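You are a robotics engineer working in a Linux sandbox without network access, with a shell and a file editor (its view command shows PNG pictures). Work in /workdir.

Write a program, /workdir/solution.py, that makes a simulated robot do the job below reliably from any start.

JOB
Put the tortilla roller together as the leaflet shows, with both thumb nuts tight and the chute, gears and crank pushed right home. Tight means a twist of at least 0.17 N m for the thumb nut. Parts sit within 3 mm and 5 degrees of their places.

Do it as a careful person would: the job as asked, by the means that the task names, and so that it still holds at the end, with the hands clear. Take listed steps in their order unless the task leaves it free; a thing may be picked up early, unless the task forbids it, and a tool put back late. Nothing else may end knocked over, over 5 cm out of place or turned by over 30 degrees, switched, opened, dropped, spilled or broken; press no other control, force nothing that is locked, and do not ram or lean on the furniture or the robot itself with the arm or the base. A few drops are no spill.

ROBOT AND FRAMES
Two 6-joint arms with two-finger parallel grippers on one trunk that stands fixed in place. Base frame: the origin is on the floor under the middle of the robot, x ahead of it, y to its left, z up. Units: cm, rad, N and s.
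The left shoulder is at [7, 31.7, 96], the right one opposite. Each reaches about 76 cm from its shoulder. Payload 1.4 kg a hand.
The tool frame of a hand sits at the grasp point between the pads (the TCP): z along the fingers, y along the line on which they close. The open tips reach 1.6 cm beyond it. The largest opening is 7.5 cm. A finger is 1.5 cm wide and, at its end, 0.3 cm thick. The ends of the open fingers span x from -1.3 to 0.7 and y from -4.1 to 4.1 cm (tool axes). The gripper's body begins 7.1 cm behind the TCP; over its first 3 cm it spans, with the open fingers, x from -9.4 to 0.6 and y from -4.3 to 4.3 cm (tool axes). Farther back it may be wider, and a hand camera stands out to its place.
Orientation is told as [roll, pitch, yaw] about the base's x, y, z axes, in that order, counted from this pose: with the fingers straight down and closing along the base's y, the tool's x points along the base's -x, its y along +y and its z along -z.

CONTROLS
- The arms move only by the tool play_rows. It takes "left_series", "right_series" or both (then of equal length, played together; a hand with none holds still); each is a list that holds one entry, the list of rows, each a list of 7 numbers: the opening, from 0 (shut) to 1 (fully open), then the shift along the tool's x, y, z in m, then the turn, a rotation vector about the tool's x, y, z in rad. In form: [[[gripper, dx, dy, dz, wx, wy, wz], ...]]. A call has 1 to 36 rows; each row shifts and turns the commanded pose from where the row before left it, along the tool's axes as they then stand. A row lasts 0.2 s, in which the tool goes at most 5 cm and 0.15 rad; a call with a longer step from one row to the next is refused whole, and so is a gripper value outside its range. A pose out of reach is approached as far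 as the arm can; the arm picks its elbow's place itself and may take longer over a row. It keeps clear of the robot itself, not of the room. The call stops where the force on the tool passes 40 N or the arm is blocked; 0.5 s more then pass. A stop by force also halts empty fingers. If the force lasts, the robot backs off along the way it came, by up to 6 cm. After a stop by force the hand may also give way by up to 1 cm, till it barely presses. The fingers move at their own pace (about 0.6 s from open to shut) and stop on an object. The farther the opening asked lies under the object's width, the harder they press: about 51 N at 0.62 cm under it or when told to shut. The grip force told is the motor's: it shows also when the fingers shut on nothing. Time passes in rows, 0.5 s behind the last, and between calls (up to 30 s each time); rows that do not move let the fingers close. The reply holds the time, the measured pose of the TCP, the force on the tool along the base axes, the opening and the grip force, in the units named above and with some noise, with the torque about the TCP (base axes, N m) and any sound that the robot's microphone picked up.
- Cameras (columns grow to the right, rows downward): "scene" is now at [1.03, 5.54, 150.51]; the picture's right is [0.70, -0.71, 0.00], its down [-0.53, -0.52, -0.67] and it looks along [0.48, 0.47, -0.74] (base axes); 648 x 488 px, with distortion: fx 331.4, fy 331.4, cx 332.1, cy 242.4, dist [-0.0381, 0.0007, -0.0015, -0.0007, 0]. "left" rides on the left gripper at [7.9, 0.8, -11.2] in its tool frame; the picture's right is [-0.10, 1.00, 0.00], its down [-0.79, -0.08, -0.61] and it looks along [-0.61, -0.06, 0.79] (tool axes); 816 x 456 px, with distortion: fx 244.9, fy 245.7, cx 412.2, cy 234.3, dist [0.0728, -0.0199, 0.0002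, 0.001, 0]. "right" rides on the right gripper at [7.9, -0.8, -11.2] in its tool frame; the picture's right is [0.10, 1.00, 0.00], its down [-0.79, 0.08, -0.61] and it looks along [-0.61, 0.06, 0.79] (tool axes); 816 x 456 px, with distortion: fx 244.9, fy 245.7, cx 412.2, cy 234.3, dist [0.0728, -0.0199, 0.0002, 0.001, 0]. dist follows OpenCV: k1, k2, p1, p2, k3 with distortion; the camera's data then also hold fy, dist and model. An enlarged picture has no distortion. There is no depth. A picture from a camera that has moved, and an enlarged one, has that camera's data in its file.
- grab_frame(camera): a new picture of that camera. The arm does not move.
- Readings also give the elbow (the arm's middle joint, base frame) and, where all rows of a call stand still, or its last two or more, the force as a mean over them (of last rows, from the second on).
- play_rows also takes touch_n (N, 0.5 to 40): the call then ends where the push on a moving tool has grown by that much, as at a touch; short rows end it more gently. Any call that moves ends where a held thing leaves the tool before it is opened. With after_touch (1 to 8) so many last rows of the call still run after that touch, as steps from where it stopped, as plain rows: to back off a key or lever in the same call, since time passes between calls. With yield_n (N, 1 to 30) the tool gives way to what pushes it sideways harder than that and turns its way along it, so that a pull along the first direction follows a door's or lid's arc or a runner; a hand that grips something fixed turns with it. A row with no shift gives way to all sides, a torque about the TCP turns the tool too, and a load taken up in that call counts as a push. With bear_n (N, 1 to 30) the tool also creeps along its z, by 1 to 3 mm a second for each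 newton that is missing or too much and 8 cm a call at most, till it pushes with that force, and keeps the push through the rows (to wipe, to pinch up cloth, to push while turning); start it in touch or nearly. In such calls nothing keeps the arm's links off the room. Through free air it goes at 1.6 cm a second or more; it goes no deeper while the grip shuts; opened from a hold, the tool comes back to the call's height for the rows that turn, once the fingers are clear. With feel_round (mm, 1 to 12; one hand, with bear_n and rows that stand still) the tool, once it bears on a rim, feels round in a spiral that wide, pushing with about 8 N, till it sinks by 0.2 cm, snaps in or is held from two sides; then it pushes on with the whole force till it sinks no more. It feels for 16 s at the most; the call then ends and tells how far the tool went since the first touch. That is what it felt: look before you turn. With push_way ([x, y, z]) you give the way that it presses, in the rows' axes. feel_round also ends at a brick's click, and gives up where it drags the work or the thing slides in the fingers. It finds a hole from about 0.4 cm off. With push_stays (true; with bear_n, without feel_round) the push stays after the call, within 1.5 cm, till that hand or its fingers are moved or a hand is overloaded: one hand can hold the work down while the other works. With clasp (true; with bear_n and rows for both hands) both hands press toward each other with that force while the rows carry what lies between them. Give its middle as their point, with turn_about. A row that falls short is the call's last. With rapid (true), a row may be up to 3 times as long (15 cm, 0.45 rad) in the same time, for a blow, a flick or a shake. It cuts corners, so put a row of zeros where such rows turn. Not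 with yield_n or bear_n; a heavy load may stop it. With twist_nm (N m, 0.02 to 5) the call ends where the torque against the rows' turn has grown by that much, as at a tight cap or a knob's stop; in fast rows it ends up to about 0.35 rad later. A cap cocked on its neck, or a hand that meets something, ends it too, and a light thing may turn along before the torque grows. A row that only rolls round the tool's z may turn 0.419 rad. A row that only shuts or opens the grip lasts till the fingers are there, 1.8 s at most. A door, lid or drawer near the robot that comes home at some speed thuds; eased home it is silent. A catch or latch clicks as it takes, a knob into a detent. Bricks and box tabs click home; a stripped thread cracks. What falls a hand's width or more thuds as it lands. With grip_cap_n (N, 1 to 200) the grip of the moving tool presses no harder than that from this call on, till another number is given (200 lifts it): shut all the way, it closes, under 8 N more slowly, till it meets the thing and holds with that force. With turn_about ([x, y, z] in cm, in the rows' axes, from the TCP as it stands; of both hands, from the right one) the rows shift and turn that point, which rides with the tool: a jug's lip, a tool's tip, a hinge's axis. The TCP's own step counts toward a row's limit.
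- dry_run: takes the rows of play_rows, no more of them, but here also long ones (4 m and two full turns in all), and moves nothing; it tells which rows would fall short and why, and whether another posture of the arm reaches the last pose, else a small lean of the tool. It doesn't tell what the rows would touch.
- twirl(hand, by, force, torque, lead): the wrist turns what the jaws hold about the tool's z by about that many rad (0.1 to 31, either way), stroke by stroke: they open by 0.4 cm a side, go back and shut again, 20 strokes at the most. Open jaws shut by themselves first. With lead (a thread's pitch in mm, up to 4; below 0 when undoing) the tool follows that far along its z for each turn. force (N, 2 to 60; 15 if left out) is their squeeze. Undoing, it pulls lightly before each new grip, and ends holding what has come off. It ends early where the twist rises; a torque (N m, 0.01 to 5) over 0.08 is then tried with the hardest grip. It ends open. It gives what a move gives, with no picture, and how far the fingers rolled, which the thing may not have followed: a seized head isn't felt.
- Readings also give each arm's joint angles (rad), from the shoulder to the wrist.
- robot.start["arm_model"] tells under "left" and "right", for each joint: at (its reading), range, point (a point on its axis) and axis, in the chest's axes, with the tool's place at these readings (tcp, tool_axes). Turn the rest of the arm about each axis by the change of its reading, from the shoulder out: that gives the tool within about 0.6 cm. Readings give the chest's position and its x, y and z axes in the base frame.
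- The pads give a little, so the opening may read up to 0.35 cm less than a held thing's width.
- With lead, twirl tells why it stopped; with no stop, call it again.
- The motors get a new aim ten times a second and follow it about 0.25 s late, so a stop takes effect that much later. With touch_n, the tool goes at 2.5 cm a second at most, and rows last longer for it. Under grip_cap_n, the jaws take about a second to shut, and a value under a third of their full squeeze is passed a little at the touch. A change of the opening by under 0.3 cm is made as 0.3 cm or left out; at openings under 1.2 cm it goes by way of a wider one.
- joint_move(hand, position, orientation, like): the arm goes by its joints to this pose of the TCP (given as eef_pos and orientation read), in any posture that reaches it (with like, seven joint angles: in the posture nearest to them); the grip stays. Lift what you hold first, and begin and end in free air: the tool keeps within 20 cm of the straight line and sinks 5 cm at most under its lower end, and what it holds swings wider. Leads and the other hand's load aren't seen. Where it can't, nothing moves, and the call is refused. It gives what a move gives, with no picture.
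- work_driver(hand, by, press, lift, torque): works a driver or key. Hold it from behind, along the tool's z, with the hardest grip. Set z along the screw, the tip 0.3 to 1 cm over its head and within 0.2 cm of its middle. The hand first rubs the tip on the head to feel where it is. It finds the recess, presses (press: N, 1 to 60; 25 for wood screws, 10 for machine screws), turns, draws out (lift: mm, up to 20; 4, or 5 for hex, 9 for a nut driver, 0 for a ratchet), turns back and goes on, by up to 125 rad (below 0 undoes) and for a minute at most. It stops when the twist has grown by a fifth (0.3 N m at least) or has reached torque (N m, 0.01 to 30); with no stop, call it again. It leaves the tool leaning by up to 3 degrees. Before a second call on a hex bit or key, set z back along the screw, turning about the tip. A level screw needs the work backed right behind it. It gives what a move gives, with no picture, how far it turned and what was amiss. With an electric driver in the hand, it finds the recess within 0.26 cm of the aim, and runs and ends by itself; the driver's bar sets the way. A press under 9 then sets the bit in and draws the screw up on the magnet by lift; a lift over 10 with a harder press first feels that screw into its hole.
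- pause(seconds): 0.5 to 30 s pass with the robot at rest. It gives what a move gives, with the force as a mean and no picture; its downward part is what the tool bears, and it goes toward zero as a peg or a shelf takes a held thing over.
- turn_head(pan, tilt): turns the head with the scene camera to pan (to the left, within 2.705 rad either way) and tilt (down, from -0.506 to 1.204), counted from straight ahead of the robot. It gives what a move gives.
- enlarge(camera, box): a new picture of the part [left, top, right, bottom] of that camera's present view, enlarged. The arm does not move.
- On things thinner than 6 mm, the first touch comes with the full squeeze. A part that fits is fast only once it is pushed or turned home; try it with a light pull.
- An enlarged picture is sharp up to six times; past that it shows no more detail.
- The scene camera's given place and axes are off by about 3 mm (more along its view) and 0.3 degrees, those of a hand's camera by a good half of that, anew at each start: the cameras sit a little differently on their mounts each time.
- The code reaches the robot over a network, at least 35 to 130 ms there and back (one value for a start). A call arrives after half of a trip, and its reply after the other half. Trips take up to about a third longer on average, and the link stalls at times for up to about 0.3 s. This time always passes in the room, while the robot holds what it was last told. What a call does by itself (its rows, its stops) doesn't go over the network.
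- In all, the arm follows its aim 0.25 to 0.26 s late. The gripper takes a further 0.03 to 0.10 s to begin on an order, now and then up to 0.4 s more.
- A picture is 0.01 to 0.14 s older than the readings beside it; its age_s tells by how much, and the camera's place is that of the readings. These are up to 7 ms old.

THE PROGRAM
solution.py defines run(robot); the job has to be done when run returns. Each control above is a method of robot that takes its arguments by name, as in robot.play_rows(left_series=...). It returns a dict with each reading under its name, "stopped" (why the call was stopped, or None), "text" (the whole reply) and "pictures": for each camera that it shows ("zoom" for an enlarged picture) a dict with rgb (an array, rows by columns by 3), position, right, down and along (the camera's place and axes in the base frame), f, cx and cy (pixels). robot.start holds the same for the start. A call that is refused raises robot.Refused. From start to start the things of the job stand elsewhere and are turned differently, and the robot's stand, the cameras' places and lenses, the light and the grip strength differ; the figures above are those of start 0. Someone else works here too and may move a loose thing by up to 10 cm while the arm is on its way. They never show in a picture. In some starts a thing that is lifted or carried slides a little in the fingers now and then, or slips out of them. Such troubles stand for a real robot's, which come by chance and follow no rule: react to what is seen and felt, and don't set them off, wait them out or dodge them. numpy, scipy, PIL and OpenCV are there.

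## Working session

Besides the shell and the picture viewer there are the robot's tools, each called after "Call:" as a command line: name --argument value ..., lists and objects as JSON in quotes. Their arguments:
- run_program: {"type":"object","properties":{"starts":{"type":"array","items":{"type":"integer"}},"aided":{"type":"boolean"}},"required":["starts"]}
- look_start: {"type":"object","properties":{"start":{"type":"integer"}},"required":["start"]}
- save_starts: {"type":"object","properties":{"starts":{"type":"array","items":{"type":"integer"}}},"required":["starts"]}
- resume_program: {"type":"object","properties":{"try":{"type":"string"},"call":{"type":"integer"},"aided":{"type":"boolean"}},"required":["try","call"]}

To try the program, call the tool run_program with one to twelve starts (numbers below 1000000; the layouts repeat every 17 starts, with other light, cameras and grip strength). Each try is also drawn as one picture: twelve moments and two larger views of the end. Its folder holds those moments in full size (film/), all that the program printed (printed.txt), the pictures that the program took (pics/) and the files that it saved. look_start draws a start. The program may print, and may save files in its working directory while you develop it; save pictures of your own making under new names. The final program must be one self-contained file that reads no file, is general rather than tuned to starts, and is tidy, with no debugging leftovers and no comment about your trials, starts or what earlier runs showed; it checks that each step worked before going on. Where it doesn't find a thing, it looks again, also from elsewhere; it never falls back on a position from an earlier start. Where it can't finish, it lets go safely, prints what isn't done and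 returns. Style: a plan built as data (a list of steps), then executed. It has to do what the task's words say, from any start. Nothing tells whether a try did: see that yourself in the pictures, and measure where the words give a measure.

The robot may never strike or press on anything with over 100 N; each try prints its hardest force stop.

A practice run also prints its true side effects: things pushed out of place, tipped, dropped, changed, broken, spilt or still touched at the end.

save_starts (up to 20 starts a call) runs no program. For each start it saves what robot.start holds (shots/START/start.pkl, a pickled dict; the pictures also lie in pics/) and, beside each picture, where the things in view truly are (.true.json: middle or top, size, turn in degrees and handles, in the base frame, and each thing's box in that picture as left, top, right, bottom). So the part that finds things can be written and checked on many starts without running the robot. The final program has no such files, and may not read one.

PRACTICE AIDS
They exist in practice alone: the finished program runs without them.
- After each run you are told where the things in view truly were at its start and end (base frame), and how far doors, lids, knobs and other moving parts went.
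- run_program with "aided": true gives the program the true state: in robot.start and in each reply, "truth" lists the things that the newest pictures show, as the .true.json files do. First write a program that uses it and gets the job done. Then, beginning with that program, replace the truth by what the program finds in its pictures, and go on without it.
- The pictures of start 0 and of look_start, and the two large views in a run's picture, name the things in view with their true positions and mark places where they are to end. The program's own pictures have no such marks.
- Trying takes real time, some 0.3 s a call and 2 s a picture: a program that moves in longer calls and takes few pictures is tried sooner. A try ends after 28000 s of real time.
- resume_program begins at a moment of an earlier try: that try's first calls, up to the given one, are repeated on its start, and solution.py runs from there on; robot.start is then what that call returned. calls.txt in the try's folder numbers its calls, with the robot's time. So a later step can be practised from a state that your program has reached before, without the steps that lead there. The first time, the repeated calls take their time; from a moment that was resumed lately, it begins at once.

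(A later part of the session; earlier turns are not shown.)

```bash
cd /workdir; cat src/k_steps.py
```

```text
# ---------------------------------------------------------------- the ways in: poses to pass, and how to seat the part

def chute_entries(goal):
    return [Entry([goal @ shift(0, y, z) for y, z in ((-13.9, 1.7), (-13.4, 1.7), (-12.4, 1.7), (-5.4, 1.5), (-5.4, 0))])]


def roller_entries(goal):
    return [Entry([shift(z=z) @ goal for z in (4.35, *np.linspace(2.65, drop, 5))], 1.5 * drop) for drop in np.arange(6) * 0.3]


def bar_entries(goal):
    return [Entry([shift(z=z) @ goal for z in (3.5, 2.5, 1.6, 0)])]


def nut_entries(goal):
    return [Entry([shift(z=z) @ goal for z in (2.5, 1.5, 0.65)])]


def gear_entries(goal):
    return [Entry([goal @ shift(-out) for out in (3.4, 2.3, 1.4, short)], cost) for short, cost in ((0, 0), (0.45, 1.5), (0.85, 2.5), (1.1, 4))]


def crank_entries(goal):
    """The crank may go on its square any way round but with its arm toward the plain roller's end, which stands out."""
    backward = np.cross(Z, goal[:3, 0])
    return [Entry([pose @ shift(out) for out in (3.8, 2.6, 1.7, short)], 2 * short + 1 - pose[2, 2])
            for short in (0, 0.5, 1.0) for pose in goal @ np.array(spins(X, 4)) if -pose[:3, 2] @ backward < 0.9]


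def hopper_entries(goal):
    return [Entry([shift(z=z) @ goal for z in (4.5, 2.4, 1.5, 0)])]


def seat_chute(carry, poses, way):
    if not carry.offer(poses[1], poses[2], carry.room.frame[:3, 0]):
        return False
    for pose in poses[3:]:
        carry.lead(pose, 12)
    carry.measure()
    return carry.short_of(poses[-1], way) < 1 and carry.short_of(poses[-1], -Z) < 0.6


def seat_roller(carry, poses, way):
    carry.arm.home_in(carry.tool_for(poses[1]), 0.1, pace=0.5)
    for _ in range(2):
        carry.lead(poses[-1])
        carry.measure()
        ends = moved(carry.pose, (WALL_X * X, -WALL_X * X))[:, 2]
        if ends.max() < min(poses[-1][2, 3] + 0.6, TABLE + WALL_TOP + 0.1):
            return True
    return False


def seat_firmly(carry, poses, way):
    """Offers the part to its opening and feeds it on along the way, with a wiggle where it catches."""
    if not carry.offer(poses[1], poses[2]):
        return False
    for wiggle in (0, 0.06, -0.06):
        end = shift(*way * 0.1) @ turn(way, wiggle, poses[-1][:3, 3]) @ poses[-1]
        carry.lead(end, 9)
        carry.measure()
        if carry.short_of(poses[-1], way) < 0.3:
            return True
    return carry.short_of(poses[-1], way) < 0.55


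def seat_nut(carry, poses, way):
    """Sets the nut on the tip of its stud and gives it a first turn, pressing lightly."""
    arm = carry.arm
    if not carry.offer(poses[1], poses[2]):
        return False
    start = [turn(Z, -0.1 * k, carry.pose[:3, 3]) @ shift(z=-0.03 * min(k, 4)) @ arm.pose for k in range(1, 9)]
    angles = angles_for(arm.side, np.array(start))
    gaps = clearance(arm, angles, arm.opening, carry.room.obstacles(arm, [carry.part]))
    free = (arm.slack(angles) > 0.08) & (angles[:, 2] > STRETCHED) & (gaps > 0.05)
    if free[0]:
        arm.play(start[:np.cumprod(free).sum()])
        carry.measure()
    return norm(gap(poses[2], carry.pose)[:3]) < 0.65


# ---------------------------------------------------------------- the steps

def home_of(room, slot, pose=None):
    """The slot's place, turned as the given pose is about the axis that the part may turn on."""
    home = room.frame @ shift(*slot.place)
    if pose is None:
        return home
    if slot.kind.axle is None and slot.shaft is None:
        return min(home @ slot.kind.alike, key=lambda M: norm(gap(M, pose)[3:]))
    axle = Z if slot.kind is NUT else X
    if (home[:3, :3] @ axle) @ (pose[:3, :3] @ axle) < 0 and slot.kind is GEAR:
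        home = home @ turn(Z, np.pi)
    return home @ turn(axle, turn_of(inverse(home) @ pose) @ axle)


def view_from_head(room, part):
    park(room)
    view = register(room, 0.2, part.corners(1.0))
    if view is None:
        raise Trouble('the frame is not made out')
    view.blocked_by = room.sights([part]) + [(FRAME, room.frame)]
    return view


def view_from_hand(room, part):
    outward = unit(part.centre - moved(room.frame, (0, 5, 4)))
    arm = look_from(room, part.centre, lambda ways: -3 * ways @ outward, (22, 27))
    sight(room, arm)
    return close_up(room, arm, part.corners(1.5), [part])


def fit_in_slot(room, slot, view):
    part, out = room.part_in(slot), room.frame[:3, :3] @ slot.out
    home, spin = home_of(room, slot, part.pose), 0.08 if part.kind is CRANK else 0.03 if slot.shaft else 0.006
    doubt = leeway(home, 0.05 + 0.15 * np.abs(slot.out) + 0.08 * X, (spin, 0.006, 0.006), room.frame)

    def best(poses):
        fits = [Fit(part.kind.shape, pose, [view], doubt, pivot=pose[:3, 3], most=500) for pose in poses]
        return max(fits, key=lambda fit: fit.match - 0.012 * norm(fit.state))

    turns = {CRANK: np.arange(-15, 17) * 0.2, GEAR: np.arange(-1, 2) * TOOTH / 3}.get(part.kind, [0])
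    believed = shift(*out * ((part.pose - home)[:3, 3] @ out)) @ home
    home = home_of(room, slot, best([believed @ turn(X, angle) for angle in turns]).pose)
    return best([shift(*out * far) @ home for far in np.arange(0, slot.loose + 1, 0.45)])


def gauge(room, slot):
    """How far from home the part in this slot sits, as the scene camera sees it, or else a hand's."""
    part, out = room.part_in(slot), room.frame[:3, :3] @ slot.out
    for view_of in (view_from_head, view_from_hand):
        view = view_of(room, part)
        fit = fit_in_slot(room, slot, view)
        pose = right_way_round(part.kind, fit.pose, view) if part.kind in ROLLERS else fit.pose
        far = float((pose - home_of(room, slot))[:3, 3] @ out)
        if pose is not fit.pose:
            break
        if fit.match > 0.45 and far < slot.loose:
            part.pose = shift(*out * far * (far > 0.3)) @ home_of(room, slot, pose)
            return far
    part.slot, part.pose, part.perched, part.lost = None, pose, fit.match > 0.55, fit.match <= 0.55
    room.toppled.add(part.kind)
    raise Trouble(f'the {part.kind.name} is not in its place')


CORNER_UP = 52 * DEG


def read_square(room, slot, attempt):
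    """Looks closely at the square end of the roller that takes this slot's part. Returns how far it is turned."""
    axle, side = home_of(room, slot.shaft), np.sign(slot.place[0])
    wanted = room.frame[:3, :3] @ unit((side * (0.85, 0.5, 0.7)[attempt % 3], -0.35, (0.45, 0.75, 0.6)[attempt % 3]))
    target = moved(axle, side * 9.8 * X)
    arm = look_from(room, target, lambda ways: -5 * ways @ wanted)
    sight(room, arm)
    view = close_up(room, arm, target + corners((-2, -2, -1), (2, 2, 1)), [room.part_in(slot.shaft)])
    stub = axle if side < 0 else axle @ shift(RIGHT_END - LEFT_END) @ turn(Z, np.pi)
    doubt = leeway(axle, (0.15, 0.06, 0.06), (0.12, 0.004, 0.004), axle)
    fit = best_of(Fit(STUB, stub @ turn(X, k * np.pi / 12), [view], doubt) for k in range(6))
    if fit.match < 0.5:
        raise Trouble('the end of the roller is not made out')
    across = fit.pose[:3, 1] @ axle[:3, :3]
    return np.arctan2(across[2], across[1])


def reach_for(room, part, stages, opening):
    """Of these rows of tool poses, which touch the part from the third on, takes the best up to its second pose.
    Returns the arm and that row's number."""
    around = room.obstacles(None, [other for other in room.parts if other is part or other.kind in ROLLERS])
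    offers = []
    for arm in room.hands:
        angles, prices = strain(arm, stages)
        gaps = clearance(arm, angles[:, :2], opening, room.obstacles(None)), clearance(arm, angles[:, 2:], opening, around)
        prices = prices + squeeze(gaps[0].min(1)) + squeeze(gaps[1].min(1)) + 0.5 * np.abs(angles[:, 0, 0])
        offers.append((prices.min(), arm, prices.argmin()))
    price, arm, best = min(offers, key=lambda offer: offer[0])
    if not np.isfinite(price):
        raise Trouble(f'no hand can get at the {part.kind.name}')
    arm.grip(opening)
    go_to(room, arm, stages[best, 0])
    sight(room, arm)
    arm.home_in(stages[best, 1])
    return arm, best


def turn_roller(room, slot, start, by):
    """Pinches the square at the roller's right end and turns it on by this angle, or back by the rest of a quarter turn."""
    pinches = [way[0] for way in all_round(grips((10.3, 0, 0), Y, -Z, 0.85, (0.45,), range(-60, 61, 15)), spins(X, 4))]
    tools = np.array([[home_of(room, slot) @ turn(X, start + share * angle) @ grip for share in (0, 0, 0, *eased(8), 1)]
                      for grip in pinches for angle in (by, by - np.pi / 2)])
    tools[:, [0, 1, -1]] = tools[:, [0, 1, -1]] @ np.array([shift(z=z) for z in (-3, -1.2, -3)])
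    arm, best = reach_for(room, room.part_in(slot), tools, 2.2)
    arm.home_in(tools[best, 2])
    arm.grip(0)
    arm.play(tools[best, 3:-1])
    arm.grip(2.2)
    arm.glide(tools[best, -1], 0.6)


def square_for(room, slot, attempt):
    """How far the square that takes this slot's part is turned. For the crank, it is first stood on a corner."""
    angle = read_square(room, slot, attempt)
    for _ in range(2 * (slot.kind is CRANK)):
        if abs(wrap(angle - CORNER_UP, np.pi / 2)) > 18 * DEG:
            turn_roller(room, slot.shaft, angle, (CORNER_UP - angle) % (np.pi / 2))
            angle = read_square(room, slot, attempt)
    return angle


def read_hole(room, part):
    """Looks at the gear's face and finds how its square hole is turned."""
    for steep in (0.75, 0.55, 0.9):
        arm = look_from(room, part.centre, lambda ways: 5 * np.abs(np.abs(ways @ part.pose[:3, 0]) - steep))
        view = refit(room, arm, part)
        poses, scores = part.pose @ np.array(spins(X, 28)[:7]), []
        for pose in poses:
            outline = Outline(GEAR.shape, pose, view, 4000)
            hole = np.linalg.norm(outline.points[:, 1:], axis=1) < 0.8
            scores.append(outline.support()[hole].sum() / (hole.sum() + 3))
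        if max(scores) > max(0.35, 1.15 * sorted(scores)[-2]):
            part.pose = poses[np.argmax(scores)]
            return
    raise Trouble('the hole of the gear is not made out')


def choose_part(room, slot):
    """The loose part of the slot's kind that is easiest to take."""
    def price(part):
        grip = min(pick_costs(room, arm, part, part.pose).min() for arm in room.hands)
        return min(grip, 20) + 0.05 * norm(part.centre - home_of(room, slot)[:3, 3])

    parts = [part for part in room.parts if part.kind is slot.kind and part.slot is None and part.pose is not None]
    if not parts:
        room.wanted[slot.kind] += 1
        raise Trouble(f'no {slot.kind.name} is to be seen')
    room.wanted[slot.kind] = 0
    return min(parts, key=price)


def take(room, planner):
    """Lifts the planner's part and returns the carry; or drags it to where it is easier to take, and returns None."""
    hold = hover(room, planner)
    pinch(room, planner.part, hold)
    if hold.drag is None:
        lift(room.carry)
    else:
        drag(room.carry, hold.drag)
        survey(room)
    return room.carry


CHUTE_WAY = [box((-7.1, -14.5, 0), (7.1, -9.5, 9)), box((-7.1, -23, 2.4), (7.1, -9.5, 9))]
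TURNING_PLACES = [[box((x - 8.2, -24.6, 0), (x + 8.2, -9.5, 9))] for x in (0, 2, -2, 4, -4)]


def parts_in(room, solids):
    loose = [part for part in room.parts if len(part.kind.grips) and part.kind is not CHUTE and part.pose is not None]
    return [part for part in loose if Obstacles(solids).distance(moved(part.pose, part.kind.skin), 1.0).min() < 0]


def set_aside(room, solids):
    """Takes the parts that lie in these solids elsewhere."""
    for _ in range(8):
        for part in parts_in(room, solids)[:1]:
            planner = Planner(room, part, keep_free=solids)
            if take(room, planner) and not put_down(room.carry, planner.entry(room.carry, rest_first=True)):
                survey(room)
    if parts_in(room, solids):
        raise Trouble('something still lies in the way')


def clear_the_way(room):
    """Makes room for the chute to pass, and to be set down on its way if it has to be turned round."""
    way = placed(CHUTE_WAY, room.frame)
    set_aside(room, way)
    hold = Planner(room, choose_part(room, BASE), chute_entries(home_of(room, BASE))).hold(room.hands)
    if hold is None or hold.cost > 3 * DETOUR:
        set_aside(room, way + min((placed(place, room.frame) for place in TURNING_PLACES), key=lambda place: len(parts_in(room, place))))


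def stays_in(carry, slot, poses):
    """Seats the part, or else draws it back. Tells whether it stays at the slot: seated, fallen out of the hand, or caught."""
    with contextlib.suppress(Trouble):
        if slot.seat(carry, poses, -carry.room.frame[:3, :3] @ slot.out):
            return True
    return carry.arm.opening < 0.1 or any(carry.arm.glide(carry.tool_for(pose), 0.6, touch_n=28) for pose in poses[1::-1])


def put_in(room, slot):
    """Fetches a part and seats it in the slot, setting it down on the way where it needs another grip."""
    part, misses = choose_part(room, slot), 0
    for _ in range(10):
        if room.carry is None:
            goal = home_of(room, slot) @ turn(X, square_for(room, slot, misses) if slot.shaft else 0)
            if part.kind is GEAR:
                read_hole(room, part)
            planner, misses_here = Planner(room, part, slot.entries(goal)), 0
            if not take(room, planner):
                part = choose_part(room, slot)
                continue
        carry = room.carry
        entry = planner.entry(carry, rest_first=misses_here == 2)
        if entry.rest is not None:
            if not put_down(carry, entry):
                survey(room)
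                part = choose_part(room, slot)
            continue
        carry.bring(entry.poses[0])
        if not carry.align(entry.poses[0], 0.25):
            continue
        if stays_in(carry, slot, entry.poses):
            carry.let_go()
            part.slot = slot.name
            gauge(room, slot)
            return
        misses, misses_here = misses + 1, misses_here + 1
    raise Trouble(f'the {part.kind.name} does not go in')


def reach_to_push(room, part, tools, opening, way, far):
    """Takes the fingertips just short of the part with the best of these tool poses. Returns the arm and that pose."""
    arm, best = reach_for(room, part, np.stack([shift(*way * share) @ tools for share in (-2, -0.7, far / 2, far)], 1), opening)
    return arm, tools[best]


def push_chute(room, part, way, far, firmness):
    """Pushes on the chute's slope with the shut fingertips, which slip on a little once it is home."""
    azimuths = heading(room.frame) + np.arange(60, 121, 15) * DEG
    spot, leans = moved(part.pose, (0, -5.8, 0.85)), np.arange(35, 66, 5) * DEG
    tools = np.concatenate([tools_at(spot, azimuths, leans, [roll * DEG], np.array([FINGER_EDGE, 0.27 * np.sign(roll), FINGER_END]))
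                            for roll in range(-90, 91, 30)])
    arm, tool = reach_to_push(room, part, tools, 0, way, far + 1.3)
    arm.glide(shift(*way * 0.5) @ tool, 0.4)
    arm.glide(shift(*way * (far + 1.3) - Z * (0.15 + 0.04 * far)) @ tool, 0.4, touch_n=15 + 8 * firmness)
    arm.glide(shift(z=0.5) @ arm.pose @ shift(z=-3), 0.6)


def push_hub(room, part, way, far, firmness):
    """Pushes a gear or the crank along its shaft with a fingertip on either side of the hole."""
    face = part.pose[:3, 3] - way * (0.8 if part.kind is GEAR else 2.2)
    downs = [rotation(way * tilt * DEG) @ -Z for tilt in range(-70, 71, 5)]
    tools = np.array([rigid(np.array([way, np.cross(z, way), z]).T, face) @ turn(Y, lean * DEG) @ shift(-0.6, 0, -1.45)
                      for z in downs for lean in (15, 25, 35, 45)])
    arm, tool = reach_to_push(room, part, tools, 1.4, way, far)
    arm.bear(way, 8 + 4 * firmness, 12)
    arm.bear(way, 1, 4)
    arm.glide(shift(*-way * 2) @ arm.pose, 0.6)


def push_home(room, slot):
    part, way = room.part_in(slot), -room.frame[:3, :3] @ slot.out
    for firmness in range(3):
        far = max((home_of(room, slot) - part.pose)[:3, 3] @ way, 0)
        (push_chute if part.kind is CHUTE else push_hub)(room, part, way, far, firmness)
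        part.pose = shift(*way * far) @ part.pose
        if gauge(room, slot) < 0.17:
            return
    raise Trouble(f'the {part.kind.name} does not go home')


NUT_OPENING, TIGHT = 3.4, 0.42


def best_stroke(room, nut):
    """The arm and the tool poses for the longest clockwise stroke round the nut's axis."""
    point, obstacles, offers = moved(nut.pose, (0, 0, 1.15)), room.obstacles(None, [nut]), []
    for arm, lean, roll in itertools.product(room.hands, np.arange(0, 56, 5) * DEG, (0, np.pi)):
        azimuths = np.arctan2(point[1] - 30 * arm.side, point[0] - 6) + np.arange(180, -180, -5) * DEG
        tools = tools_at(point, azimuths, [lean], [roll], np.array([-0.1, 0, 1.1]))
        angles = angles_for(arm.side, tools)
        free = (arm.slack(angles) > 0.08) & (angles[:, 2] > STRETCHED)
        if free.any():
            free[free] = clearance(arm, angles[free], NUT_OPENING, obstacles) > 0.15
            run_ = max(np.split(np.arange(len(free)), np.flatnonzero(~free)), key=len)[1:]
            offers.append((len(run_) - 6 * lean, arm, tools[run_]))
    worth, arm, tools = max(offers, key=lambda offer: offer[0], default=(0, None, None))
    if worth < 4:
        raise Trouble('no hand can turn the nut')
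    return arm, tools


def nut_height(room, arm, slot):
    nut, seat = room.part_in(slot), home_of(room, slot)
    doubt = leeway(seat, (0.05, 0.05, 0.2), (0.01, 0.01, 0.06))
    for _ in range(2):
        sight(room, arm)
        view = close_up(room, arm, nut.corners(1.0), [nut])
        fit = best_of(Fit(NUT.shape, nut.pose @ phase, [view], doubt) for phase in phases(NUT))
        if fit.match > 0.45:
            return np.clip(fit.pose[2, 3] - seat[2, 3], 0, 1)
        arm.glide(shift(z=2) @ arm.pose, 0.6)
    gauge(room, slot)
    raise Trouble('the nut is not made out on its stud')


def tighten(room, slot):
    """Runs the nut down stroke by stroke; where it resists, twists it on little by little and measures the torque."""
    nut, seat = room.part_in(slot), home_of(room, slot)
    arm, tools = best_stroke(room, nut)
    first, sweep = shift(z=seat[2, 3] - nut.pose[2, 3]) @ tools[0], (len(tools) - 1) * 5 * DEG
    high, resists, tight, gripped = nut.pose[2, 3] - seat[2, 3], False, False, False

    def tool_at(angle, above=0.0):
        return turn(Z, -angle, seat[:3, 3]) @ shift(z=high + above) @ first

    def twist():
        return arm.told('wrist_torque')[2] + np.cross((arm.pose - seat)[:3, 3] / 100, arm.force)[2]

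    def stroke(start, end, opening, pace, above=0.0, **options):
        angles = start + (end - start) * np.array([0, 0, *eased(int(abs(end - start) / pace) + 3)])
        return arm.play([tool_at(angle, above) for angle in angles], [opening] * len(angles), rapid=True, **options)

    arm.asked = NUT_OPENING
    go_to(room, arm, tool_at(0, 2.5))
    for count in range(int(12 * 2 * np.pi / sweep)):
        if count % 5 == 0 or not gripped:
            high = nut_height(room, arm, slot)
        arm.home_in(tool_at(0), 0.3)
        before = arm.pose
        if resists:
            arm.grip(0)
            for _ in range(min(int(sweep / 0.06), 9)):
                arm.play([turn(Z, -0.06, seat[:3, 3]) @ arm.pose])
                if tight := twist() > TIGHT:
                    break
            resists = twist() > TIGHT / 2
        else:
            resists = stroke(0, sweep, 0, 0.16 if high < 0.12 else 0.28, twist_nm=0.7 * TIGHT) or twist() > 0.7 * TIGHT
        gripped = abs(arm.opening - 2.25) < 0.4
        resists, tight = resists and gripped, tight and gripped
        if tight:
            break
        turned = np.clip(wrap(-turn_of(arm.pose @ inverse(before))[2] - sweep / 2) + sweep / 2, 0, sweep)
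        high = max(high - 0.1 * turned / (2 * np.pi), 0)
        nut.pose = shift(z=high) @ seat
        if not gripped:
            arm.glide(shift(z=2) @ arm.pose, 0.6)
        stroke(turned, 0, NUT_OPENING, 0.33, 0 if gripped else 2)
    arm.grip(NUT_OPENING)
    arm.glide(shift(z=2.5) @ arm.pose, 0.6)
    if gauge(room, slot) > 0.25 or not tight:
        raise Trouble('the nut is not tight')
```

```bash
cd /workdir; cat src/e_arm.py
```

```text
# ---------------------------------------------------------------- the arms

SIDES = {'left': 1, 'right': -1}
WIDEST, STRETCHED = 7.5, 0.8
UPPER_ARM, FOREARM, FOREARM_BEND, WRIST_LINK = 26.405, 25.22, 0.2397, 7.4
WRIST_TO_TCP = np.array([4.44, 0, 16.62])
JOINT_AXES = (2, 1, 1, 1, 0, 2)
JOINT_STEPS = ((2, 0, 0), (0, 0, UPPER_ARM), (-FOREARM * np.sin(FOREARM_BEND), 0, FOREARM * np.cos(FOREARM_BEND)),
               (0, 0, WRIST_LINK), (0, 0, 0), WRIST_TO_TCP)
LOWEST = np.array([-2.5, -1.536, FOREARM_BEND + 0.2, -1.536, -1.536, -2.059])
HIGHEST = np.array([2.5, 2.059, 3.054, 1.536, 1.536, 2.059])
JOINT_LEVERS = np.array([45, 45, 35, 22, 17, 12])
LINK_BALLS = ([(2, (0, 0, 0), 5.5), (3, (0, 0, 0), 5.2), (4, (0, 0, 0), 4.0), (4, (-5.5, 0, 0), 4.6)]
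              + [(2, np.multiply(JOINT_STEPS[2], share), 4.8) for share in (0.25, 0.5, 0.75)])
LINK_RADII = np.array([ball[2] for ball in LINK_BALLS])


def links(side, angles):
    """The poses of the six links and of the tool, for a stack of joint angles."""
    angles = np.asarray(angles, float)
    M, poses = shift(6, 30 * side, 96), []
    for k, axis in enumerate(JOINT_AXES):
        a, b = (axis + 1) % 3, (axis + 2) % 3
        joint = np.tile(np.eye(4), angles.shape[:-1] + (1, 1))
        joint[..., a, a] = joint[..., b, b] = np.cos(angles[..., k])
        joint[..., b, a], joint[..., a, b] = np.sin(angles[..., k]), -np.sin(angles[..., k])
        poses.append(M @ joint)
        M = poses[-1] @ shift(*JOINT_STEPS[k])
    return poses + [M]


def angles_for(side, poses):
    """The joint angles for a stack of tool poses; out of reach, the elbow comes out straight."""
    R = poses[..., :3, :3]
    wrist = poses[..., :3, 3] - R @ WRIST_TO_TCP - [6, 30 * side, 96]
    swing = np.arctan2(wrist[..., 1], wrist[..., 0])
    cos, sin = np.cos(swing)[..., None], np.sin(swing)[..., None]
    outward, across = cos * R[..., 0, :] + sin * R[..., 1, :], cos * R[..., 1, :] - sin * R[..., 0, :]
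    pitch = np.arctan2(outward[..., 2], R[..., 2, 2]) % (2 * np.pi)
    reach = np.hypot(wrist[..., 0], wrist[..., 1]) - 2 - WRIST_LINK * np.sin(pitch)
    height = wrist[..., 2] - WRIST_LINK * np.cos(pitch)
    fold = np.arccos(np.clip((reach ** 2 + height ** 2 - UPPER_ARM ** 2 - FOREARM ** 2) / (2 * UPPER_ARM * FOREARM), -1, 1))
    shoulder = np.arctan2(reach, height) - np.arctan2(FOREARM * np.sin(fold), UPPER_ARM + FOREARM * np.cos(fold))
    return np.stack([swing, shoulder, fold + FOREARM_BEND, pitch - shoulder - fold - FOREARM_BEND,
                     np.arcsin(np.clip(-across[..., 2], -1, 1)), np.arctan2(across[..., 0], across[..., 1])], -1)


def eased(count):
    """Shares of a way, from its first step to its end, that start and stop gently."""
    pace = np.minimum(np.minimum(np.arange(1, count + 1), np.arange(count, 0, -1)), 3)
    return np.cumsum(pace) / pace.sum()


def zoom_box(view, points, least):
    pixels = view.project(points)
    low, high = np.clip(pixels.min(0), 0, view.size), np.clip(pixels.max(0), 0, view.size)
    half = view.size / 2 * np.clip(((high - low) / view.size).max(), least, 1)
    middle = np.clip((low + high) / 2, half, view.size - half)
    return [int(round(v)) for v in (*(middle - half), *(middle + half))]


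class Link:
    """The robot's controls, and its newest readings."""

    def __init__(self, robot):
        self.robot, self.readings = robot, dict(robot.start)

    def call(self, control, **arguments):
        reply = getattr(self.robot, control)(**arguments)
        self.readings.update(reply)
        return reply


class Arm:
    """One arm, steered by where its hand truly is. The errors of its readings are learnt from its camera's views
    of the frame: those of its stand, of its joints' zeros, their sag, and their play, which moving renews."""

    STAND, ZEROS, SAG, PLAY, WOBBLE = slice(0, 6), slice(6, 12), slice(12, 14), slice(14, 20), slice(20, 26)
    SIZES = np.array([0.3, 0.3, 0.2, 0.003, 0.003, 0.005, 0.015, 0.035, 0.035, 0.035, 0.035, 0.05, 0.008, 0.008]
                     + [0.0015, 0.003, 0.003, 0.004, 0.006, 0.008] + [0.03] * 3 + [0.001] * 3)
    BACKLASH = 0.0021
    TRAIL = np.array([0.0008, 0.0015, 0.0015, 0.003, 0.003, 0.0026])

    def __init__(self, link, name):
        self.link, self.name, self.side = link, name, SIDES[name]
        self.errors, self.spread = np.zeros(len(self.SIZES)), np.diag(self.SIZES ** 2)
        self.lens = View(link.robot.start['pictures'][name])
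        self.mount = inverse(self.reading) @ self.lens.pose
        self.eye, self.gains = self.mount[:3, 3], 1
        self.asked, self.lag, self.ways = self.opening, 0.0, np.zeros(6)
        self.home = self.angles

    def told(self, what):
        return self.link.readings[f'{self.name}_{what}']

    @property
    def reading(self):
        return rigid(Rotation.from_euler('xyz', self.told('orientation')).as_matrix() * [-1, 1, -1], self.told('eef_pos'))

    @property
    def opening(self):
        return self.told('opening')

    @property
    def force(self):
        return np.array(self.told('wrist_force'), float)

    @property
    def pose(self):
        return self.true_pose(self.reading, self.errors)

    @property
    def angles(self):
        return angles_for(self.side, self.pose)

    def true_pose(self, reading, errors):
        angles = angles_for(self.side, reading)
        upper, lower = np.sin(angles[1]), np.sin(angles[1] + angles[2] - FOREARM_BEND)
        angles = angles + errors[self.ZEROS] + errors[self.PLAY]
        angles[:3] += [self.lag, *errors[self.SAG] * [upper + lower - 1.5, lower - 1]]
        return nudge(errors[self.STAND], (50, 0, TABLE)) @ links(self.side, angles)[-1] @ nudge(errors[self.WOBBLE])

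    def reading_for(self, pose):
        reading = pose
        for _ in range(4):
            reading = reading @ inverse(self.true_pose(reading, self.errors)) @ pose
        return reading

    def slack(self, angles):
        """How far the joints stay from their limits."""
        read = angles - self.errors[self.ZEROS]
        return np.minimum(read - LOWEST, HIGHEST - read).min(-1)

    def balls(self, angles, opening):
        """Centres and radii of the balls that fill the hand and the forearm, for a stack of joint angles."""
        poses = links(self.side, angles)
        hand = HAND[:, :3] + np.multiply.outer(np.multiply.outer(opening, HAND[:, 4] / 2), Y)
        hand = hand @ np.swapaxes(poses[-1][..., :3, :3], -1, -2) + poses[-1][..., None, :3, 3]
        rest = np.stack([poses[k][..., :3, :] @ np.append(point, 1) for k, point, _ in LINK_BALLS], -2)
        return np.concatenate([hand, rest], -2), np.concatenate([HAND[:, 3], LINK_RADII])

    def silhouette(self, angles, opening):
        """The same balls with those of the upper arm, for one set of joint angles."""
        centres, radii = self.balls(angles, opening)
        upper_arm = np.linspace(*(M[:3, 3] for M in links(self.side, angles)[1:3]), 6)
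        return np.vstack([centres, upper_arm]), np.append(radii, np.full(6, 5.0))

    def solids(self):
        centres, radii = self.balls(self.angles, self.opening)
        hand = [box((-9.5, -6.5, -15), (0.7, 6.5, FINGER_END), self.pose), box((0, -2.5, -14.5), (10.5, 2.5, -10), self.pose)]
        return hand + [rod(r, -r, r, at=shift(*c)) for c, r in zip(centres[len(HAND):], radii[len(HAND):])]

    # ---- seeing

    def look(self, points, least=0.17):
        """A picture of these points, taken anew if the arm had not come to rest."""
        for _ in range(2):
            self.lens.pose, eye = self.pose @ self.mount, moved(self.reading, self.eye)
            picture = self.link.call('enlarge', camera=self.name, box=zoom_box(self.lens, points, least))['pictures']['zoom']
            if norm(picture['position'] - eye) < 0.22:
                break
            self.grip(self.asked)
        return View(picture, self.lens.pose, [(hand_shape(self.opening), self.pose)], self.gains)

    def check_mount(self):
        """Finds how the camera sits, from the fingers that it sees."""
        fingers = hand_shape(self.opening, with_body=False)
        view = self.look(moved(self.pose, corners((-3, -5.5, -5), (1, 5.5, 3))))
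        view.pose, view.blocked_by = self.mount, []
        fit = Fit(fingers, np.eye(4), [view], leeway(np.eye(4), 0.18, 0.003))
        if fit.match > 0.4:
            self.mount = inverse(fit.pose) @ self.mount

    def camera_rates(self, errors, pivot):
        """How the camera's pose changes, as a twist about the pivot, with each error."""
        reading = self.reading
        back = inverse(self.true_pose(reading, errors))
        changes = [self.true_pose(reading, errors + step) @ back for step in np.diag(self.SIZES) * 0.01]
        return np.array([np.concatenate([moved(M, pivot) - pivot, turn_of(M)]) for M in changes]).T / (self.SIZES * 0.01)

    def doubt(self, pivot):
        rates = self.camera_rates(self.errors, pivot)
        return np.linalg.cholesky(rates @ self.spread @ rates.T)

    def learn(self, pose, spread, pivot):
        """Takes in a measured pose of the tool, whose own errors are twists about the pivot."""
        errors = self.errors
        for _ in range(3):
            rates = self.camera_rates(errors, pivot)
            M = pose @ inverse(self.true_pose(self.reading, errors))
            miss = np.concatenate([moved(M, pivot) - pivot, turn_of(M)]) + rates @ (errors - self.errors)
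            gain = self.spread @ rates.T @ np.linalg.inv(rates @ self.spread @ rates.T + spread)
            errors = self.errors + gain @ miss
        self.errors, self.spread = errors, self.spread - gain @ rates @ self.spread
        self.spread = (self.spread + self.spread.T) / 2

    def forget(self, travel):
        keep = np.ones(len(self.SIZES))
        keep[self.PLAY] = np.exp(-travel / 0.3 - travel.max() / 1.5)
        keep[self.WOBBLE] = 0.7 * np.exp(-travel.max() / 0.1)
        self.errors = self.errors * keep
        self.spread = self.spread * np.outer(keep, keep) + np.diag((1 - keep ** 2) * self.SIZES ** 2)

    # ---- moving

    def play(self, poses, openings=None, **options):
        """Plays a row for each of these true poses, or more where the arm is stretched, leading each joint by as much
        as it trails. Returns why it stopped early, if it did."""
        openings = [self.asked] * len(poses) if openings is None else openings
        angles = angles_for(self.side, np.array([self.pose, *poses]))
        self.forget(np.abs(np.diff(angles, axis=0)).sum(0))
        targets, rows, first_ways = [self.reading], [], self.ways
        for pose, step in zip(poses, np.diff(angles, axis=0)):
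            self.ways = np.sign(step) + (self.ways - np.sign(step)) * np.exp(-np.abs(step) / 0.005)
            if abs(step[0]) > 0.0008:
                self.lag = -self.BACKLASH * np.sign(step[0])
            aim = angles_for(self.side, self.reading_for(pose))
            targets.append(links(self.side, aim + self.TRAIL * (self.ways - first_ways))[-1])
        for start, end, opening, elbows in zip(targets, targets[1:], openings, zip(angles[:, 2], angles[1:, 2])):
            step = inverse(start) @ end
            count = int(max(norm(step[:3, 3]) / 4.9, norm(turn_of(step)) / 0.147) / (3 if options.get('rapid') else 1)) + 1
            count = max(count, int(np.ptp(np.minimum(elbows, STRETCHED)) / 0.06) + 1)
            for k in range(count):
                part = inverse(between(start, end, k / count)) @ between(start, end, (k + 1) / count)
                rows.append([float(np.clip(opening / WIDEST, 0, 1)), *map(float, part[:3, 3] / 100), *map(float, turn_of(part))])
        for first in range(0, len(rows), 36):
            self.asked = rows[first:first + 36][-1][0] * WIDEST
            stopped = self.link.call('play_rows', **{self.name + '_series': [rows[first:first + 36]]}, **options)['stopped']
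            if stopped:
                return stopped
        overshoot = angles_for(self.side, self.reading)[0] - aim[0]
        if overshoot * self.lag > 0:
            self.lag = np.clip(self.lag - overshoot / 2, -self.BACKLASH, self.BACKLASH)
        return None

    def line(self, start, end, pace):
        twist = gap(start, end)
        count = int(np.ceil(max(norm(twist[:3]) / pace, norm(twist[3:]) / min(pace / 15, 0.12), 0.1)))
        return [between(start, end, share) for share in eased(count + 2 * (count > 2))]

    def glide(self, target, pace=1.0, **options):
        """Goes straight to the target, by `pace` cm a row."""
        return self.play(self.line(self.pose, target, pace), **options)

    def home_in(self, target, within=0.15, tries=2, **options):
        """Goes to the target and makes up for what the joints' friction holds back. Returns why it was stopped, if it was."""
        for _ in range(tries):
            miss = gap(self.pose, target)
            if norm(miss[:3]) < within and norm(miss[3:]) < within / 6:
                break
            if stopped := self.glide(target, **options):
                return stopped
        return None

    def follow(self, corners_, pace=3.5):
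        """Goes through these joint angles."""
        fine = np.concatenate([np.linspace(a, b, 40) for a, b in zip(corners_, corners_[1:])])
        tools = links(self.side, fine)[-1]
        shifts = np.linalg.norm(np.diff(tools[:, :3, 3], axis=0), axis=1) / pace
        turns = np.linalg.norm(np.diff(tools[:, :3, :3], axis=0), axis=(1, 2)) / np.sqrt(2) / 0.13
        marks = np.append(0, np.cumsum(np.maximum(shifts, turns) + 1e-9))
        steps = eased(int(marks[-1]) + 3) * marks[-1]
        return self.play(links(self.side, np.stack([np.interp(steps, marks, column) for column in fine.T], 1))[-1])

    def bear(self, way, force, rows=6):
        """Creeps along the way till the tool pushes with this force."""
        step = np.diff(angles_for(self.side, np.array([self.pose, shift(*way) @ self.pose])), axis=0)[0]
        self.forget(np.abs(step))
        self.ways, self.lag = np.tanh(step / 0.005), -self.BACKLASH * np.tanh(step[0] / 0.005)
        return self.link.call('play_rows', **{self.name + '_series': [[[self.asked / WIDEST] + [0.0] * 6] * rows]}, bear_n=force,
                              push_way=[float(v) for v in way @ self.pose[:3, :3]])['stopped']

    def grip(self, opening, **options):
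        self.asked = float(np.clip(opening, 0, WIDEST))
        rows = [[self.asked / WIDEST] + [0.0] * 6] * 2
        self.link.call('play_rows', **{self.name + '_series': [rows]}, **options)


class Head:
    """The scene camera, turned toward the work."""

    def __init__(self, link):
        self.link, self.correction, self.gains = link, np.eye(4), 1
        self.lens = View(link.robot.start['pictures']['scene'])

    def face(self, point):
        way = point - self.lens.pose[:3, 3]
        self.link.call('turn_head', pan=float(np.arctan2(way[1], way[0])), tilt=float(min(np.arctan2(-way[2], norm(way[:2])), 1.2)))
        self.lens, self.correction = View(self.link.call('grab_frame', camera='scene')['pictures']['scene']), np.eye(4)

    def correct(self, motion):
        self.correction, self.lens.pose = motion @ self.correction, motion @ self.lens.pose

    def look(self, points, least=0.17):
        picture = self.link.call('enlarge', camera='scene', box=zoom_box(self.lens, points, least))['pictures']['zoom']
        return View(picture, self.correction @ camera_pose(picture), gains=self.gains)
```

```bash
cd /workdir; ls runs/055_start49 runs/055_start49/film | head -80; grep -n "==" runs/055_start49/log.txt | head -30
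```

```text
runs/055_start49:
calls.txt
film
film.png
fits
log.txt
map13.jpg
map132.jpg
pics
printed.txt
snap_0.0.pkl
snap_110.7.pkl
snap_204.1.pkl
snap_226.5.pkl
snap_245.4.pkl
snap_333.1.pkl
snap_366.1.pkl
snap_367.3.pkl
snap_368.6.pkl
snap_369.8.pkl
snap_39.0.pkl
snap_7.9.pkl
snap_78.9.pkl
snap_85.0.pkl
solution.py
times.pkl

runs/055_start49/film:
00_0s.png
01_39s.png
02_65s.png
03_85s.png
04_104s.png
05_126s.png
06_150s.png
07_194s.png
08_233s.png
09_276s.png
10_324s.png
11_371s.png
1:== find the frame (call 0, t=0, real 0)
8:== find the parts (call 7, t=8, real 11)
14:== learn where the hands truly are (call 14, t=39, real 144)
46:== find what the head could not see (call 38, t=79, real 190)
48:== clear the way for the chute (call 39, t=85, real 193)
70:== set the chute on the base (call 53, t=111, real 229)
179:== push the chute home (call 102, t=204, real 367)
211:== lay the plain roller in the rear slots (call 112, t=226, real 386)
238:== lay the plain roller in the rear slots AFTER SETBACK (call 122, t=245, real 405)
327:== lay the forming roller in the front slots (call 175, t=333, real 530)
372:== lay the forming roller in the front slots AFTER SETBACK (call 201, t=366, real 581)
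375:== lay the forming roller in the front slots AFTER SETBACK (call 202, t=367, real 582)
378:== lay the forming roller in the front slots AFTER SETBACK (call 203, t=369, real 583)
381:== end (call 204, t=370, real 585)
```

```bash
cd /workdir; cat src/c_models.py
```

```text
# ---------------------------------------------------------------- the machine and its parts
# The machine's axes: origin on the table between the studs, x to the crank's side, y to the back, z up.

TABLE, BOARD_TOP, TABLE_COLOUR = 74.0, 0.8, np.array([199, 183, 157])
BASE_TOP, AXLE_HEIGHT, WALL_TOP, STUD_TOP = 1.2, 9.5, 11.2, 13.4
WALL_X, STUD_X, AXLE_Y, ROD_Y, ROD_Z = 7.7, 7.8, 2.1, 5.42, 10.0
LEFT_END, RIGHT_END = 10.6, 11.0
TOOTH, RIDGE, FINGER_END = 2 * np.pi / 28, 2 * np.pi / 18, 1.55


def mirrored(half):
    half = np.array(half, float)
    return np.vstack([half, half[::-1] * [-1, 1]])


def spins(axis, count):
    return [turn(axis, 2 * np.pi * k / count) for k in range(count)]


def frame_shape():
    wall = mirrored([(7.2, BASE_TOP), (6.41, 10.8), (6.0, WALL_TOP), (AXLE_Y + 0.79, WALL_TOP), (AXLE_Y + 0.645, 10.82),
                     *circle(0.645, 9, (AXLE_Y, 9.51), 0, -np.pi), (AXLE_Y - 0.645, 10.82), (AXLE_Y - 0.79, WALL_TOP)])
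    window = np.vstack([circle(1.61, 9, (k * 2.17, 4.58), -k * np.pi / 2, np.pi) for k in (1, -1)])
    bends = [(8.21, 9.22), (-8.21, 9.22), (-8.21, -9.22), (8.21, -9.22)]
    rings = [level(np.vstack([circle(radius, 4, centre, k * np.pi / 2, np.pi / 2) for k, centre in enumerate(bends)]), z)
             for radius, z in ((0.19, 0.06), (0.27, 0.25), (0.27, 0.93), (0.19, 1.12), (0.02, BASE_TOP))]
    solids = [loft(rings, crease=180), block((-6.9, 6.2, BASE_TOP), (6.9, 6.78, 2.35))]
    for k in (-1, 1):
        solids += [prism(wall, k * WALL_X - 0.8, k * WALL_X + 0.8, [window], at=ALONG_X),
                   lathe([(0.39, -6.9), (0.39, 6.9)], 16, (k * ROD_Y, ROD_Z), at=ALONG_X, paint='any'),
                   lathe([(0.27, WALL_TOP), (0.27, 13.25), (0.17, STUD_TOP)], 16, (k * STUD_X, 0), crease=180, paint='any')]
        solids += [lathe([(0.54, BASE_TOP), (0.38, 1.4)], 16, (k * 6.0, y), crease=180) for y in (-8.4, 8.4)]
    return Shape(*solids, paint='green')


def frame_solids():
    solids = [box((-8.5, -9.5, 0), (8.5, 9.5, BASE_TOP)), box((-6.9, 6.2, 0), (6.9, 6.8, 2.4))]
    for k in (-1, 1):
        x = k * WALL_X
        solids += [box((x - 0.8, -7.19, 0), (x + 0.8, 7.19, 5)), box((x - 0.8, -6.9, 5), (x + 0.8, 6.9, 8.9)),
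                   box((x - 0.8, -6.55, 8.9), (x + 0.8, 6.55, WALL_TOP)),
                   rod(0.4, -6.9, 6.9, (k * ROD_Y, ROD_Z), ALONG_X), rod(0.3, WALL_TOP, STUD_TOP, (k * STUD_X, 0))]
    return solids


def grips(point, closing, approach, width, depths, tilts=range(-70, 71, 10), cost=0.0):
    """Ways to pinch a point: (the tool's pose, the width held, how poor a hold it is)."""
    found = []
    for depth in depths:
        for tilt in tilts:
            z = rotation(np.multiply(closing, tilt * DEG)) @ approach
            for y in (np.array(closing, float), np.negative(closing)):
                pose = rigid(np.array([np.cross(y, z), y, z]).T, point) @ shift(0.35 * depth - 0.06, 0, depth - FINGER_END)
                found.append((pose, width, cost + 0.5 * (max(depths) - depth)))
    return found


def all_round(ways, turns):
    return [(M @ pose, width, cost) for M in turns for pose, width, cost in ways]


class Kind:
    """A kind of part: its looks, its bulk, how it can be held and can lie, and which turns leave it the same."""

    def __init__(self, name, colour, shape, solids, ways, rests, alike=(np.eye(4),), axle=None):
        self.name, self.colour, self.shape, self.solids, self.alike, self.axle = name, colour, shape, solids, np.array(alike), axle
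        self.skin = skin(solids)
        self.core = np.array([moved(M, share * half * (np.arange(3) == half.argmax())) for M, half, _ in solids for share in (-0.6, 0, 0.6)])
        self.middle, self.size = (shape.low + shape.high) / 2, (shape.high - shape.low).max()
        self.grips, self.widths, self.costs = (np.array([way[k] for way in ways]) for k in range(3))
        self.rests = [self.grounded(M) for M in rests]

    def grounded(self, M):
        """The pose with this turn in which the part just touches the ground, over the origin."""
        return shift(*-moved(M, self.middle)[:2], -moved(M, self.skin)[:, 2].min()) @ M


FULL_TURN = range(0, 360, 10)
UPRIGHT = np.eye(4)


def chute():
    wall = np.array([(-7.25, 0), (7.25, 0), (7.25, 5.8), (5.25, 5.8), (-7.25, 1.8)])
    slide = np.array([(-7.25, 0), (7.25, 5.0), (7.25, 5.3), (-7.25, 0.3)])
    shape = Shape(prism(wall, 6.4, 6.7, at=ALONG_X), prism(wall, -6.7, -6.4, at=ALONG_X),
                  prism(slide, -6.4, 6.4, at=ALONG_X, paint='pale'), paint='green')
    slope = shift(0, -7.25, 0) @ turn(X, np.arctan2(5, 14.5))
    solids, ways = [box((-6.4, 0.1, 0), (6.4, 15.3, 0.28), slope)], []
    for x in (-6.55, 6.55):
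        solids += [box((x - 0.15, 0.55, 0), (x + 0.15, 13.7, 1.6), slope), box((x - 0.15, -7.25, 0), (x + 0.15, 0, 1.8)),
                   box((x - 0.15, -1, 0), (x + 0.15, 7.25, 3.8)), box((x - 0.15, 5.25, 3.8), (x + 0.15, 7.25, 5.8))]
        for y in (-4, -2.5, -1):
            ways += grips((x, y, 3.55 + 0.33 * y), X, -Z, 0.3, (0.55, 0.3), cost=-0.1 * y)
    return Kind('chute', 'any', shape, solids, ways, [UPRIGHT])


def square_end(end):
    """The chamfered square at the left end of a roller."""
    rings = [level(rectangle(-half, half, -half, half), x) for half, x in ((0.295, -end), (0.425, 0.14 - end), (0.425, -8.6))]
    return [loft(rings, at=ALONG_X), lathe([(0.6, -8.6), (0.6, -6.7)], 24, at=ALONG_X)]


def roller(name, right_end, square_right):
    solids = [lathe([(1.87, -6.7), (2.0, -6.57), (2.0, 6.57), (1.87, 6.7)], 48, at=ALONG_X), *square_end(LEFT_END)]
    if square_right:
        solids += [(moved(turn(Z, np.pi), solid[0]), *solid[1:]) for solid in square_end(right_end)]
    else:
        solids.append(lathe([(0.6, 6.7), (0.6, right_end)], 24, at=ALONG_X))
    bulk = [rod(2.0, -6.7, 6.7, at=ALONG_X), rod(0.55, -LEFT_END, right_end, at=ALONG_X)]
    ways = grips((0, 0, 0), Y, -Z, 4.0, (1.0, 0.6), range(-50, 51, 10))
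    ways += [way for x in (-7.9, 7.9) for way in grips((x, 0, 0), Y, -Z, 1.2, (0.9,), range(-40, 41, 10), 10)]
    return Kind(name, 'pale', Shape(*solids), bulk, ways, [UPRIGHT], spins(X, 36), X)


def bar():
    pegs = [((-0.8, y - 0.6, 0), (0.8, y + 0.6, 1)) for y in (-AXLE_Y, AXLE_Y)]
    shape = Shape(prism(rectangle(-0.9, 0.9, -4, 4), 1, 2, [circle(0.34, 20)]),
                  *[block(*peg, paint='brass') for peg in pegs], paint='green')
    solids = [box((-0.9, -4, 1), (0.9, 4, 2))] + [box(*peg) for peg in pegs]
    ways = grips((0, 0, 1.55), X, -Z, 1.8, (0.5, 0.3), FULL_TURN) + grips((0, 1.5, 1.55), X, -Z, 1.8, (0.5, 0.3, 0.1), FULL_TURN, 0.2)
    ways += grips((0, 3, 1.55), X, -Z, 1.8, (0.5,), FULL_TURN, 2) + grips((0, 0, 1.5), Z, X, 1.0, (0.2,), range(-30, 31, 10), 2)
    return Kind('bar', 'green', shape, solids, ways, [UPRIGHT, turn(Y, np.pi / 2), turn(Y, np.pi)], spins(Z, 2))


def nut():
    knurl = prism(circle(np.tile([1.228, 1.189], 18), 36), 0.48, 1.6, [circle(0.322, 16)], crease=60)
    shape = Shape(knurl, lathe([(0.83, 0), (0.83, 0.48)], paint='brass'))
    ways = grips((0, 0, 1.05), Y, -Z, 2.3, (0.6, 0.4), range(-175, 180, 5))
    return Kind('nut', 'any', shape, [rod(1.15, 0, 1.6)], ways, [UPRIGHT, turn(X, np.pi), turn(X, np.pi / 2)], spins(Z, 18), Z)


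def gear():
    angles = (np.arange(28)[:, None] + 0.14 + np.array([-0.37, -0.14, 0.14, 0.37])).ravel() * TOOTH
    teeth = np.stack([np.cos(angles), np.sin(angles)], 1) * np.tile([1.95, 2.24, 2.24, 1.95], 28)[:, None]
    shape = Shape(prism(teeth, -0.8, 0.8, [rectangle(-0.475, 0.475, -0.475, 0.475)], at=ALONG_X), paint='brass')
    ways = grips((0, 0, 1.3), X, -Z, 1.6, (0.7, 0.45), (0,)) + grips((0, 0, 0), Y, -Z, 4.0, (0.6,), range(0, 91, 10), 0.6)
    ways += grips((0.45, 0, 0), Y, -Z, 4.0, (0.6, 0.3), range(-30, 91, 10), 0.8)
    alike = [M @ flip for M in spins(X, 4) for flip in spins(Z, 2)]
    return Kind('gear', 'gold', shape, [rod(2.0, -0.8, 0.8, at=ALONG_X)], all_round(ways, spins(X, 48)[:12]),
                [UPRIGHT, turn(Y, np.pi / 2)], alike, X)


def crank():
    end = (0, -6.6)
    shape = Shape(prism(circle(1.09), 0, 2.2, [rectangle(-0.455, 0.455, -0.455, 0.455)], at=ALONG_X),
                  block((0.2, -0.69, -5.75), (1.2, 0.69, -0.85)), lathe([(1.07, 0.2), (1.07, 1.2)], 32, end, at=ALONG_X),
                  lathe([(0.9, 1.2), (1.09, 1.8), (1.09, 6.0), (0.78, 6.6)], 32, end, at=ALONG_X, paint='brass'), paint='green')
    solids = [rod(1.1, 0, 2.2, at=ALONG_X), box((0.2, -0.7, -6.6), (1.2, 0.7, 0)), rod(1.1, 0.2, 6.6, end, ALONG_X)]
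    ways = grips((0.7, 0, -2.4), X, Y, 1.0, (0.8,), FULL_TURN) + grips((0.7, 0, -3.4), X, Y, 1.0, (0.8,), FULL_TURN, 0.2)
    ways += grips((2.0, 0, 0), Z, Y, 2.15, (0.6,), FULL_TURN, 1) + grips((2.25, 0, 0), Z, Y, 2.15, (0.6,), FULL_TURN, 1.2)
    ways += grips((3.2, *end), Z, Y, 2.15, (0.7,), FULL_TURN, 3)
    return Kind('crank', 'green', shape, solids, ways, [turn(X, np.pi / 2), turn(X, -np.pi / 2), turn(Y, -np.pi / 2)])


def hopper():
    plate = mirrored([(4.3, 2.5), (4.3, 0), (4.92, 0), (4.92, 1.2), (5.88, 1.2), (5.88, 0), (6.4, 0), (6.4, 3), (3.04, 3), (5.35, 7.8)])
    wall = np.array([(2.48, 2.5), (2.8, 2.5), (5.35, 7.8), (5.03, 7.8)])
    lean = shift(0, 2.64, 2.5) @ turn(X, -np.arctan2(2.55, 5.3))
    shape = Shape(*[solid for M in spins(Z, 2) for solid in (prism(plate, 6.1, 6.4, at=M @ ALONG_X), prism(wall, -6.1, 6.1, at=M @ ALONG_X))])
    half = [box((-6.4, -0.15, 0), (6.4, 0.15, 5.9), lean), box((6.1, -4, 2.5), (6.4, 4, 5.5)), box((6.1, -5, 5.5), (6.4, 5, 7.8)),
            box((6.1, -6.4, 0), (6.4, -4.3, 3)), box((6.1, 4.3, 0), (6.4, 6.4, 3))]
    ways = all_round(grips((0, 0, 4.9), Y, -Z, 0.3, (1.0,), range(-60, 61, 10)), [lean])
    ways += [way for y in (-2, 0, 2) for way in grips((6.25, y, 6.8), X, -Z, 0.3, (1.0,), cost=0.3 + 0.2 * abs(y))]
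    return Kind('hopper', 'pale', shape, [solid for M in spins(Z, 2) for solid in placed(half, M)], ways, [UPRIGHT], spins(Z, 2))


def board():
    blocks = [((-11.5, -10.2, 0), (11.5, 10.2, BOARD_TOP))]
    blocks += [((-6.5, k * y - 0.25, BOARD_TOP), (6.5, k * y + 0.25, 1.4)) for y in (1.9, 5.27, 9.07) for k in (-1, 1)]
    shape = Shape(*[block(*one) for one in blocks], paint='brass')
    return Kind('board', 'brass', shape, [box(*one) for one in blocks], [], [UPRIGHT], spins(Z, 2))


def leaflet():
    sheet, lean = ((-20.4, 0, 0.1), (20.4, 0.3, 31)), turn(X, -20 * DEG)
    return Kind('leaflet', 'any', Shape(block(*sheet, at=lean)), [box((-21, -0.3, 0), (21, 1, 32), lean), box((-21, 0, 0), (21, 14, 3))], [], [UPRIGHT])


GEAR_BLANK = Shape(lathe([(2.17, -0.8), (2.17, 0.8)], at=ALONG_X))
STUB = Shape(lathe([(0.6, -8.6), (0.6, -8.5)], 24, at=ALONG_X), square_end(LEFT_END)[0])
BOARD, LEAFLET = board(), leaflet()
FRAME, FRAME_SOLIDS = frame_shape(), frame_solids()
CHUTE, BAR, NUT, GEAR, CRANK, HOPPER = chute(), bar(), nut(), gear(), crank(), hopper()
PLAIN, FORMING = ROLLERS = roller('plain roller', 10.0, False), roller('forming roller', RIGHT_END, True)


# ---------------------------------------------------------------- the hand, in the tool's axes

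FINGER = np.array([(-6.5, -7.6, 0.45, 2.5), (-5.0, -6.3, 0.39, 2.1), (-1.1, -3.05, 0.11, 0.67), (FINGER_END, -0.5, 0.0, 0.27)])
FINGER_EDGE = 0.6


def hand_shape(opening, with_body=True):
    """FINGER's rows give, from base to tip: z, the x of the sloping edge, the set-back of the pad and the thickness."""
    fingers = [loft([level(rectangle(x, FINGER_EDGE, *sorted(k * (opening / 2 + back + np.array([0, thick])))), z)
                     for z, x, back, thick in FINGER[0 if with_body else 1:]]) for k in (-1, 1)]
    return Shape(*fingers, *[block((-9.4, -6.5, -9.5), (0.7, 6.5, -6.5))] * with_body)


def hand_balls():
    """Balls that fill the shut hand, with room for the fingers' mounts: x, y, z, radius, and the way each goes as the hand opens."""
    balls = []
    for z in (1.42, 0.95, 0.35, -0.35, -1.1, -2.0, -3.0, -4.2, -5.5, -6.7):
        x, back, thick = (np.interp(z, FINGER[:, 0], FINGER[:, k]) for k in (1, 2, 3))
        x, radius = x - np.interp(z, (-6.7, -4.2, -2), (1.8, 1.3, 0)), thick / 2
        across = np.linspace(x + radius, FINGER_EDGE - radius, int((FINGER_EDGE - x) / (0.45 + 1.2 * radius)) + 1)
        balls += [(u, k * (back + radius), z, radius, k) for u in across for k in (-1, 1)]
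    balls += [(x, y, -8.3, 1.6, 0) for x in (-8.2, -5.7, -3.1, -0.6) for y in (-3.2, -1.1, 1.1, 3.2)]
    balls += [(-8.7, y, -7.9, 1.4, 0) for y in (-3.7, 0, 3.7)]
    balls += [(-4.44, 0, -12, 3.5, 0), (-4.44, 0, -15, 3.5, 0), (-8.2, 0, -10.5, 2.3, 0), (8.5, 0, -12.2, 2.8, 0)]
    return np.array(balls + [(x, 0, -12.6, 1.6, 0) for x in (0, 2, 4, 6)])


HAND = hand_balls()
```

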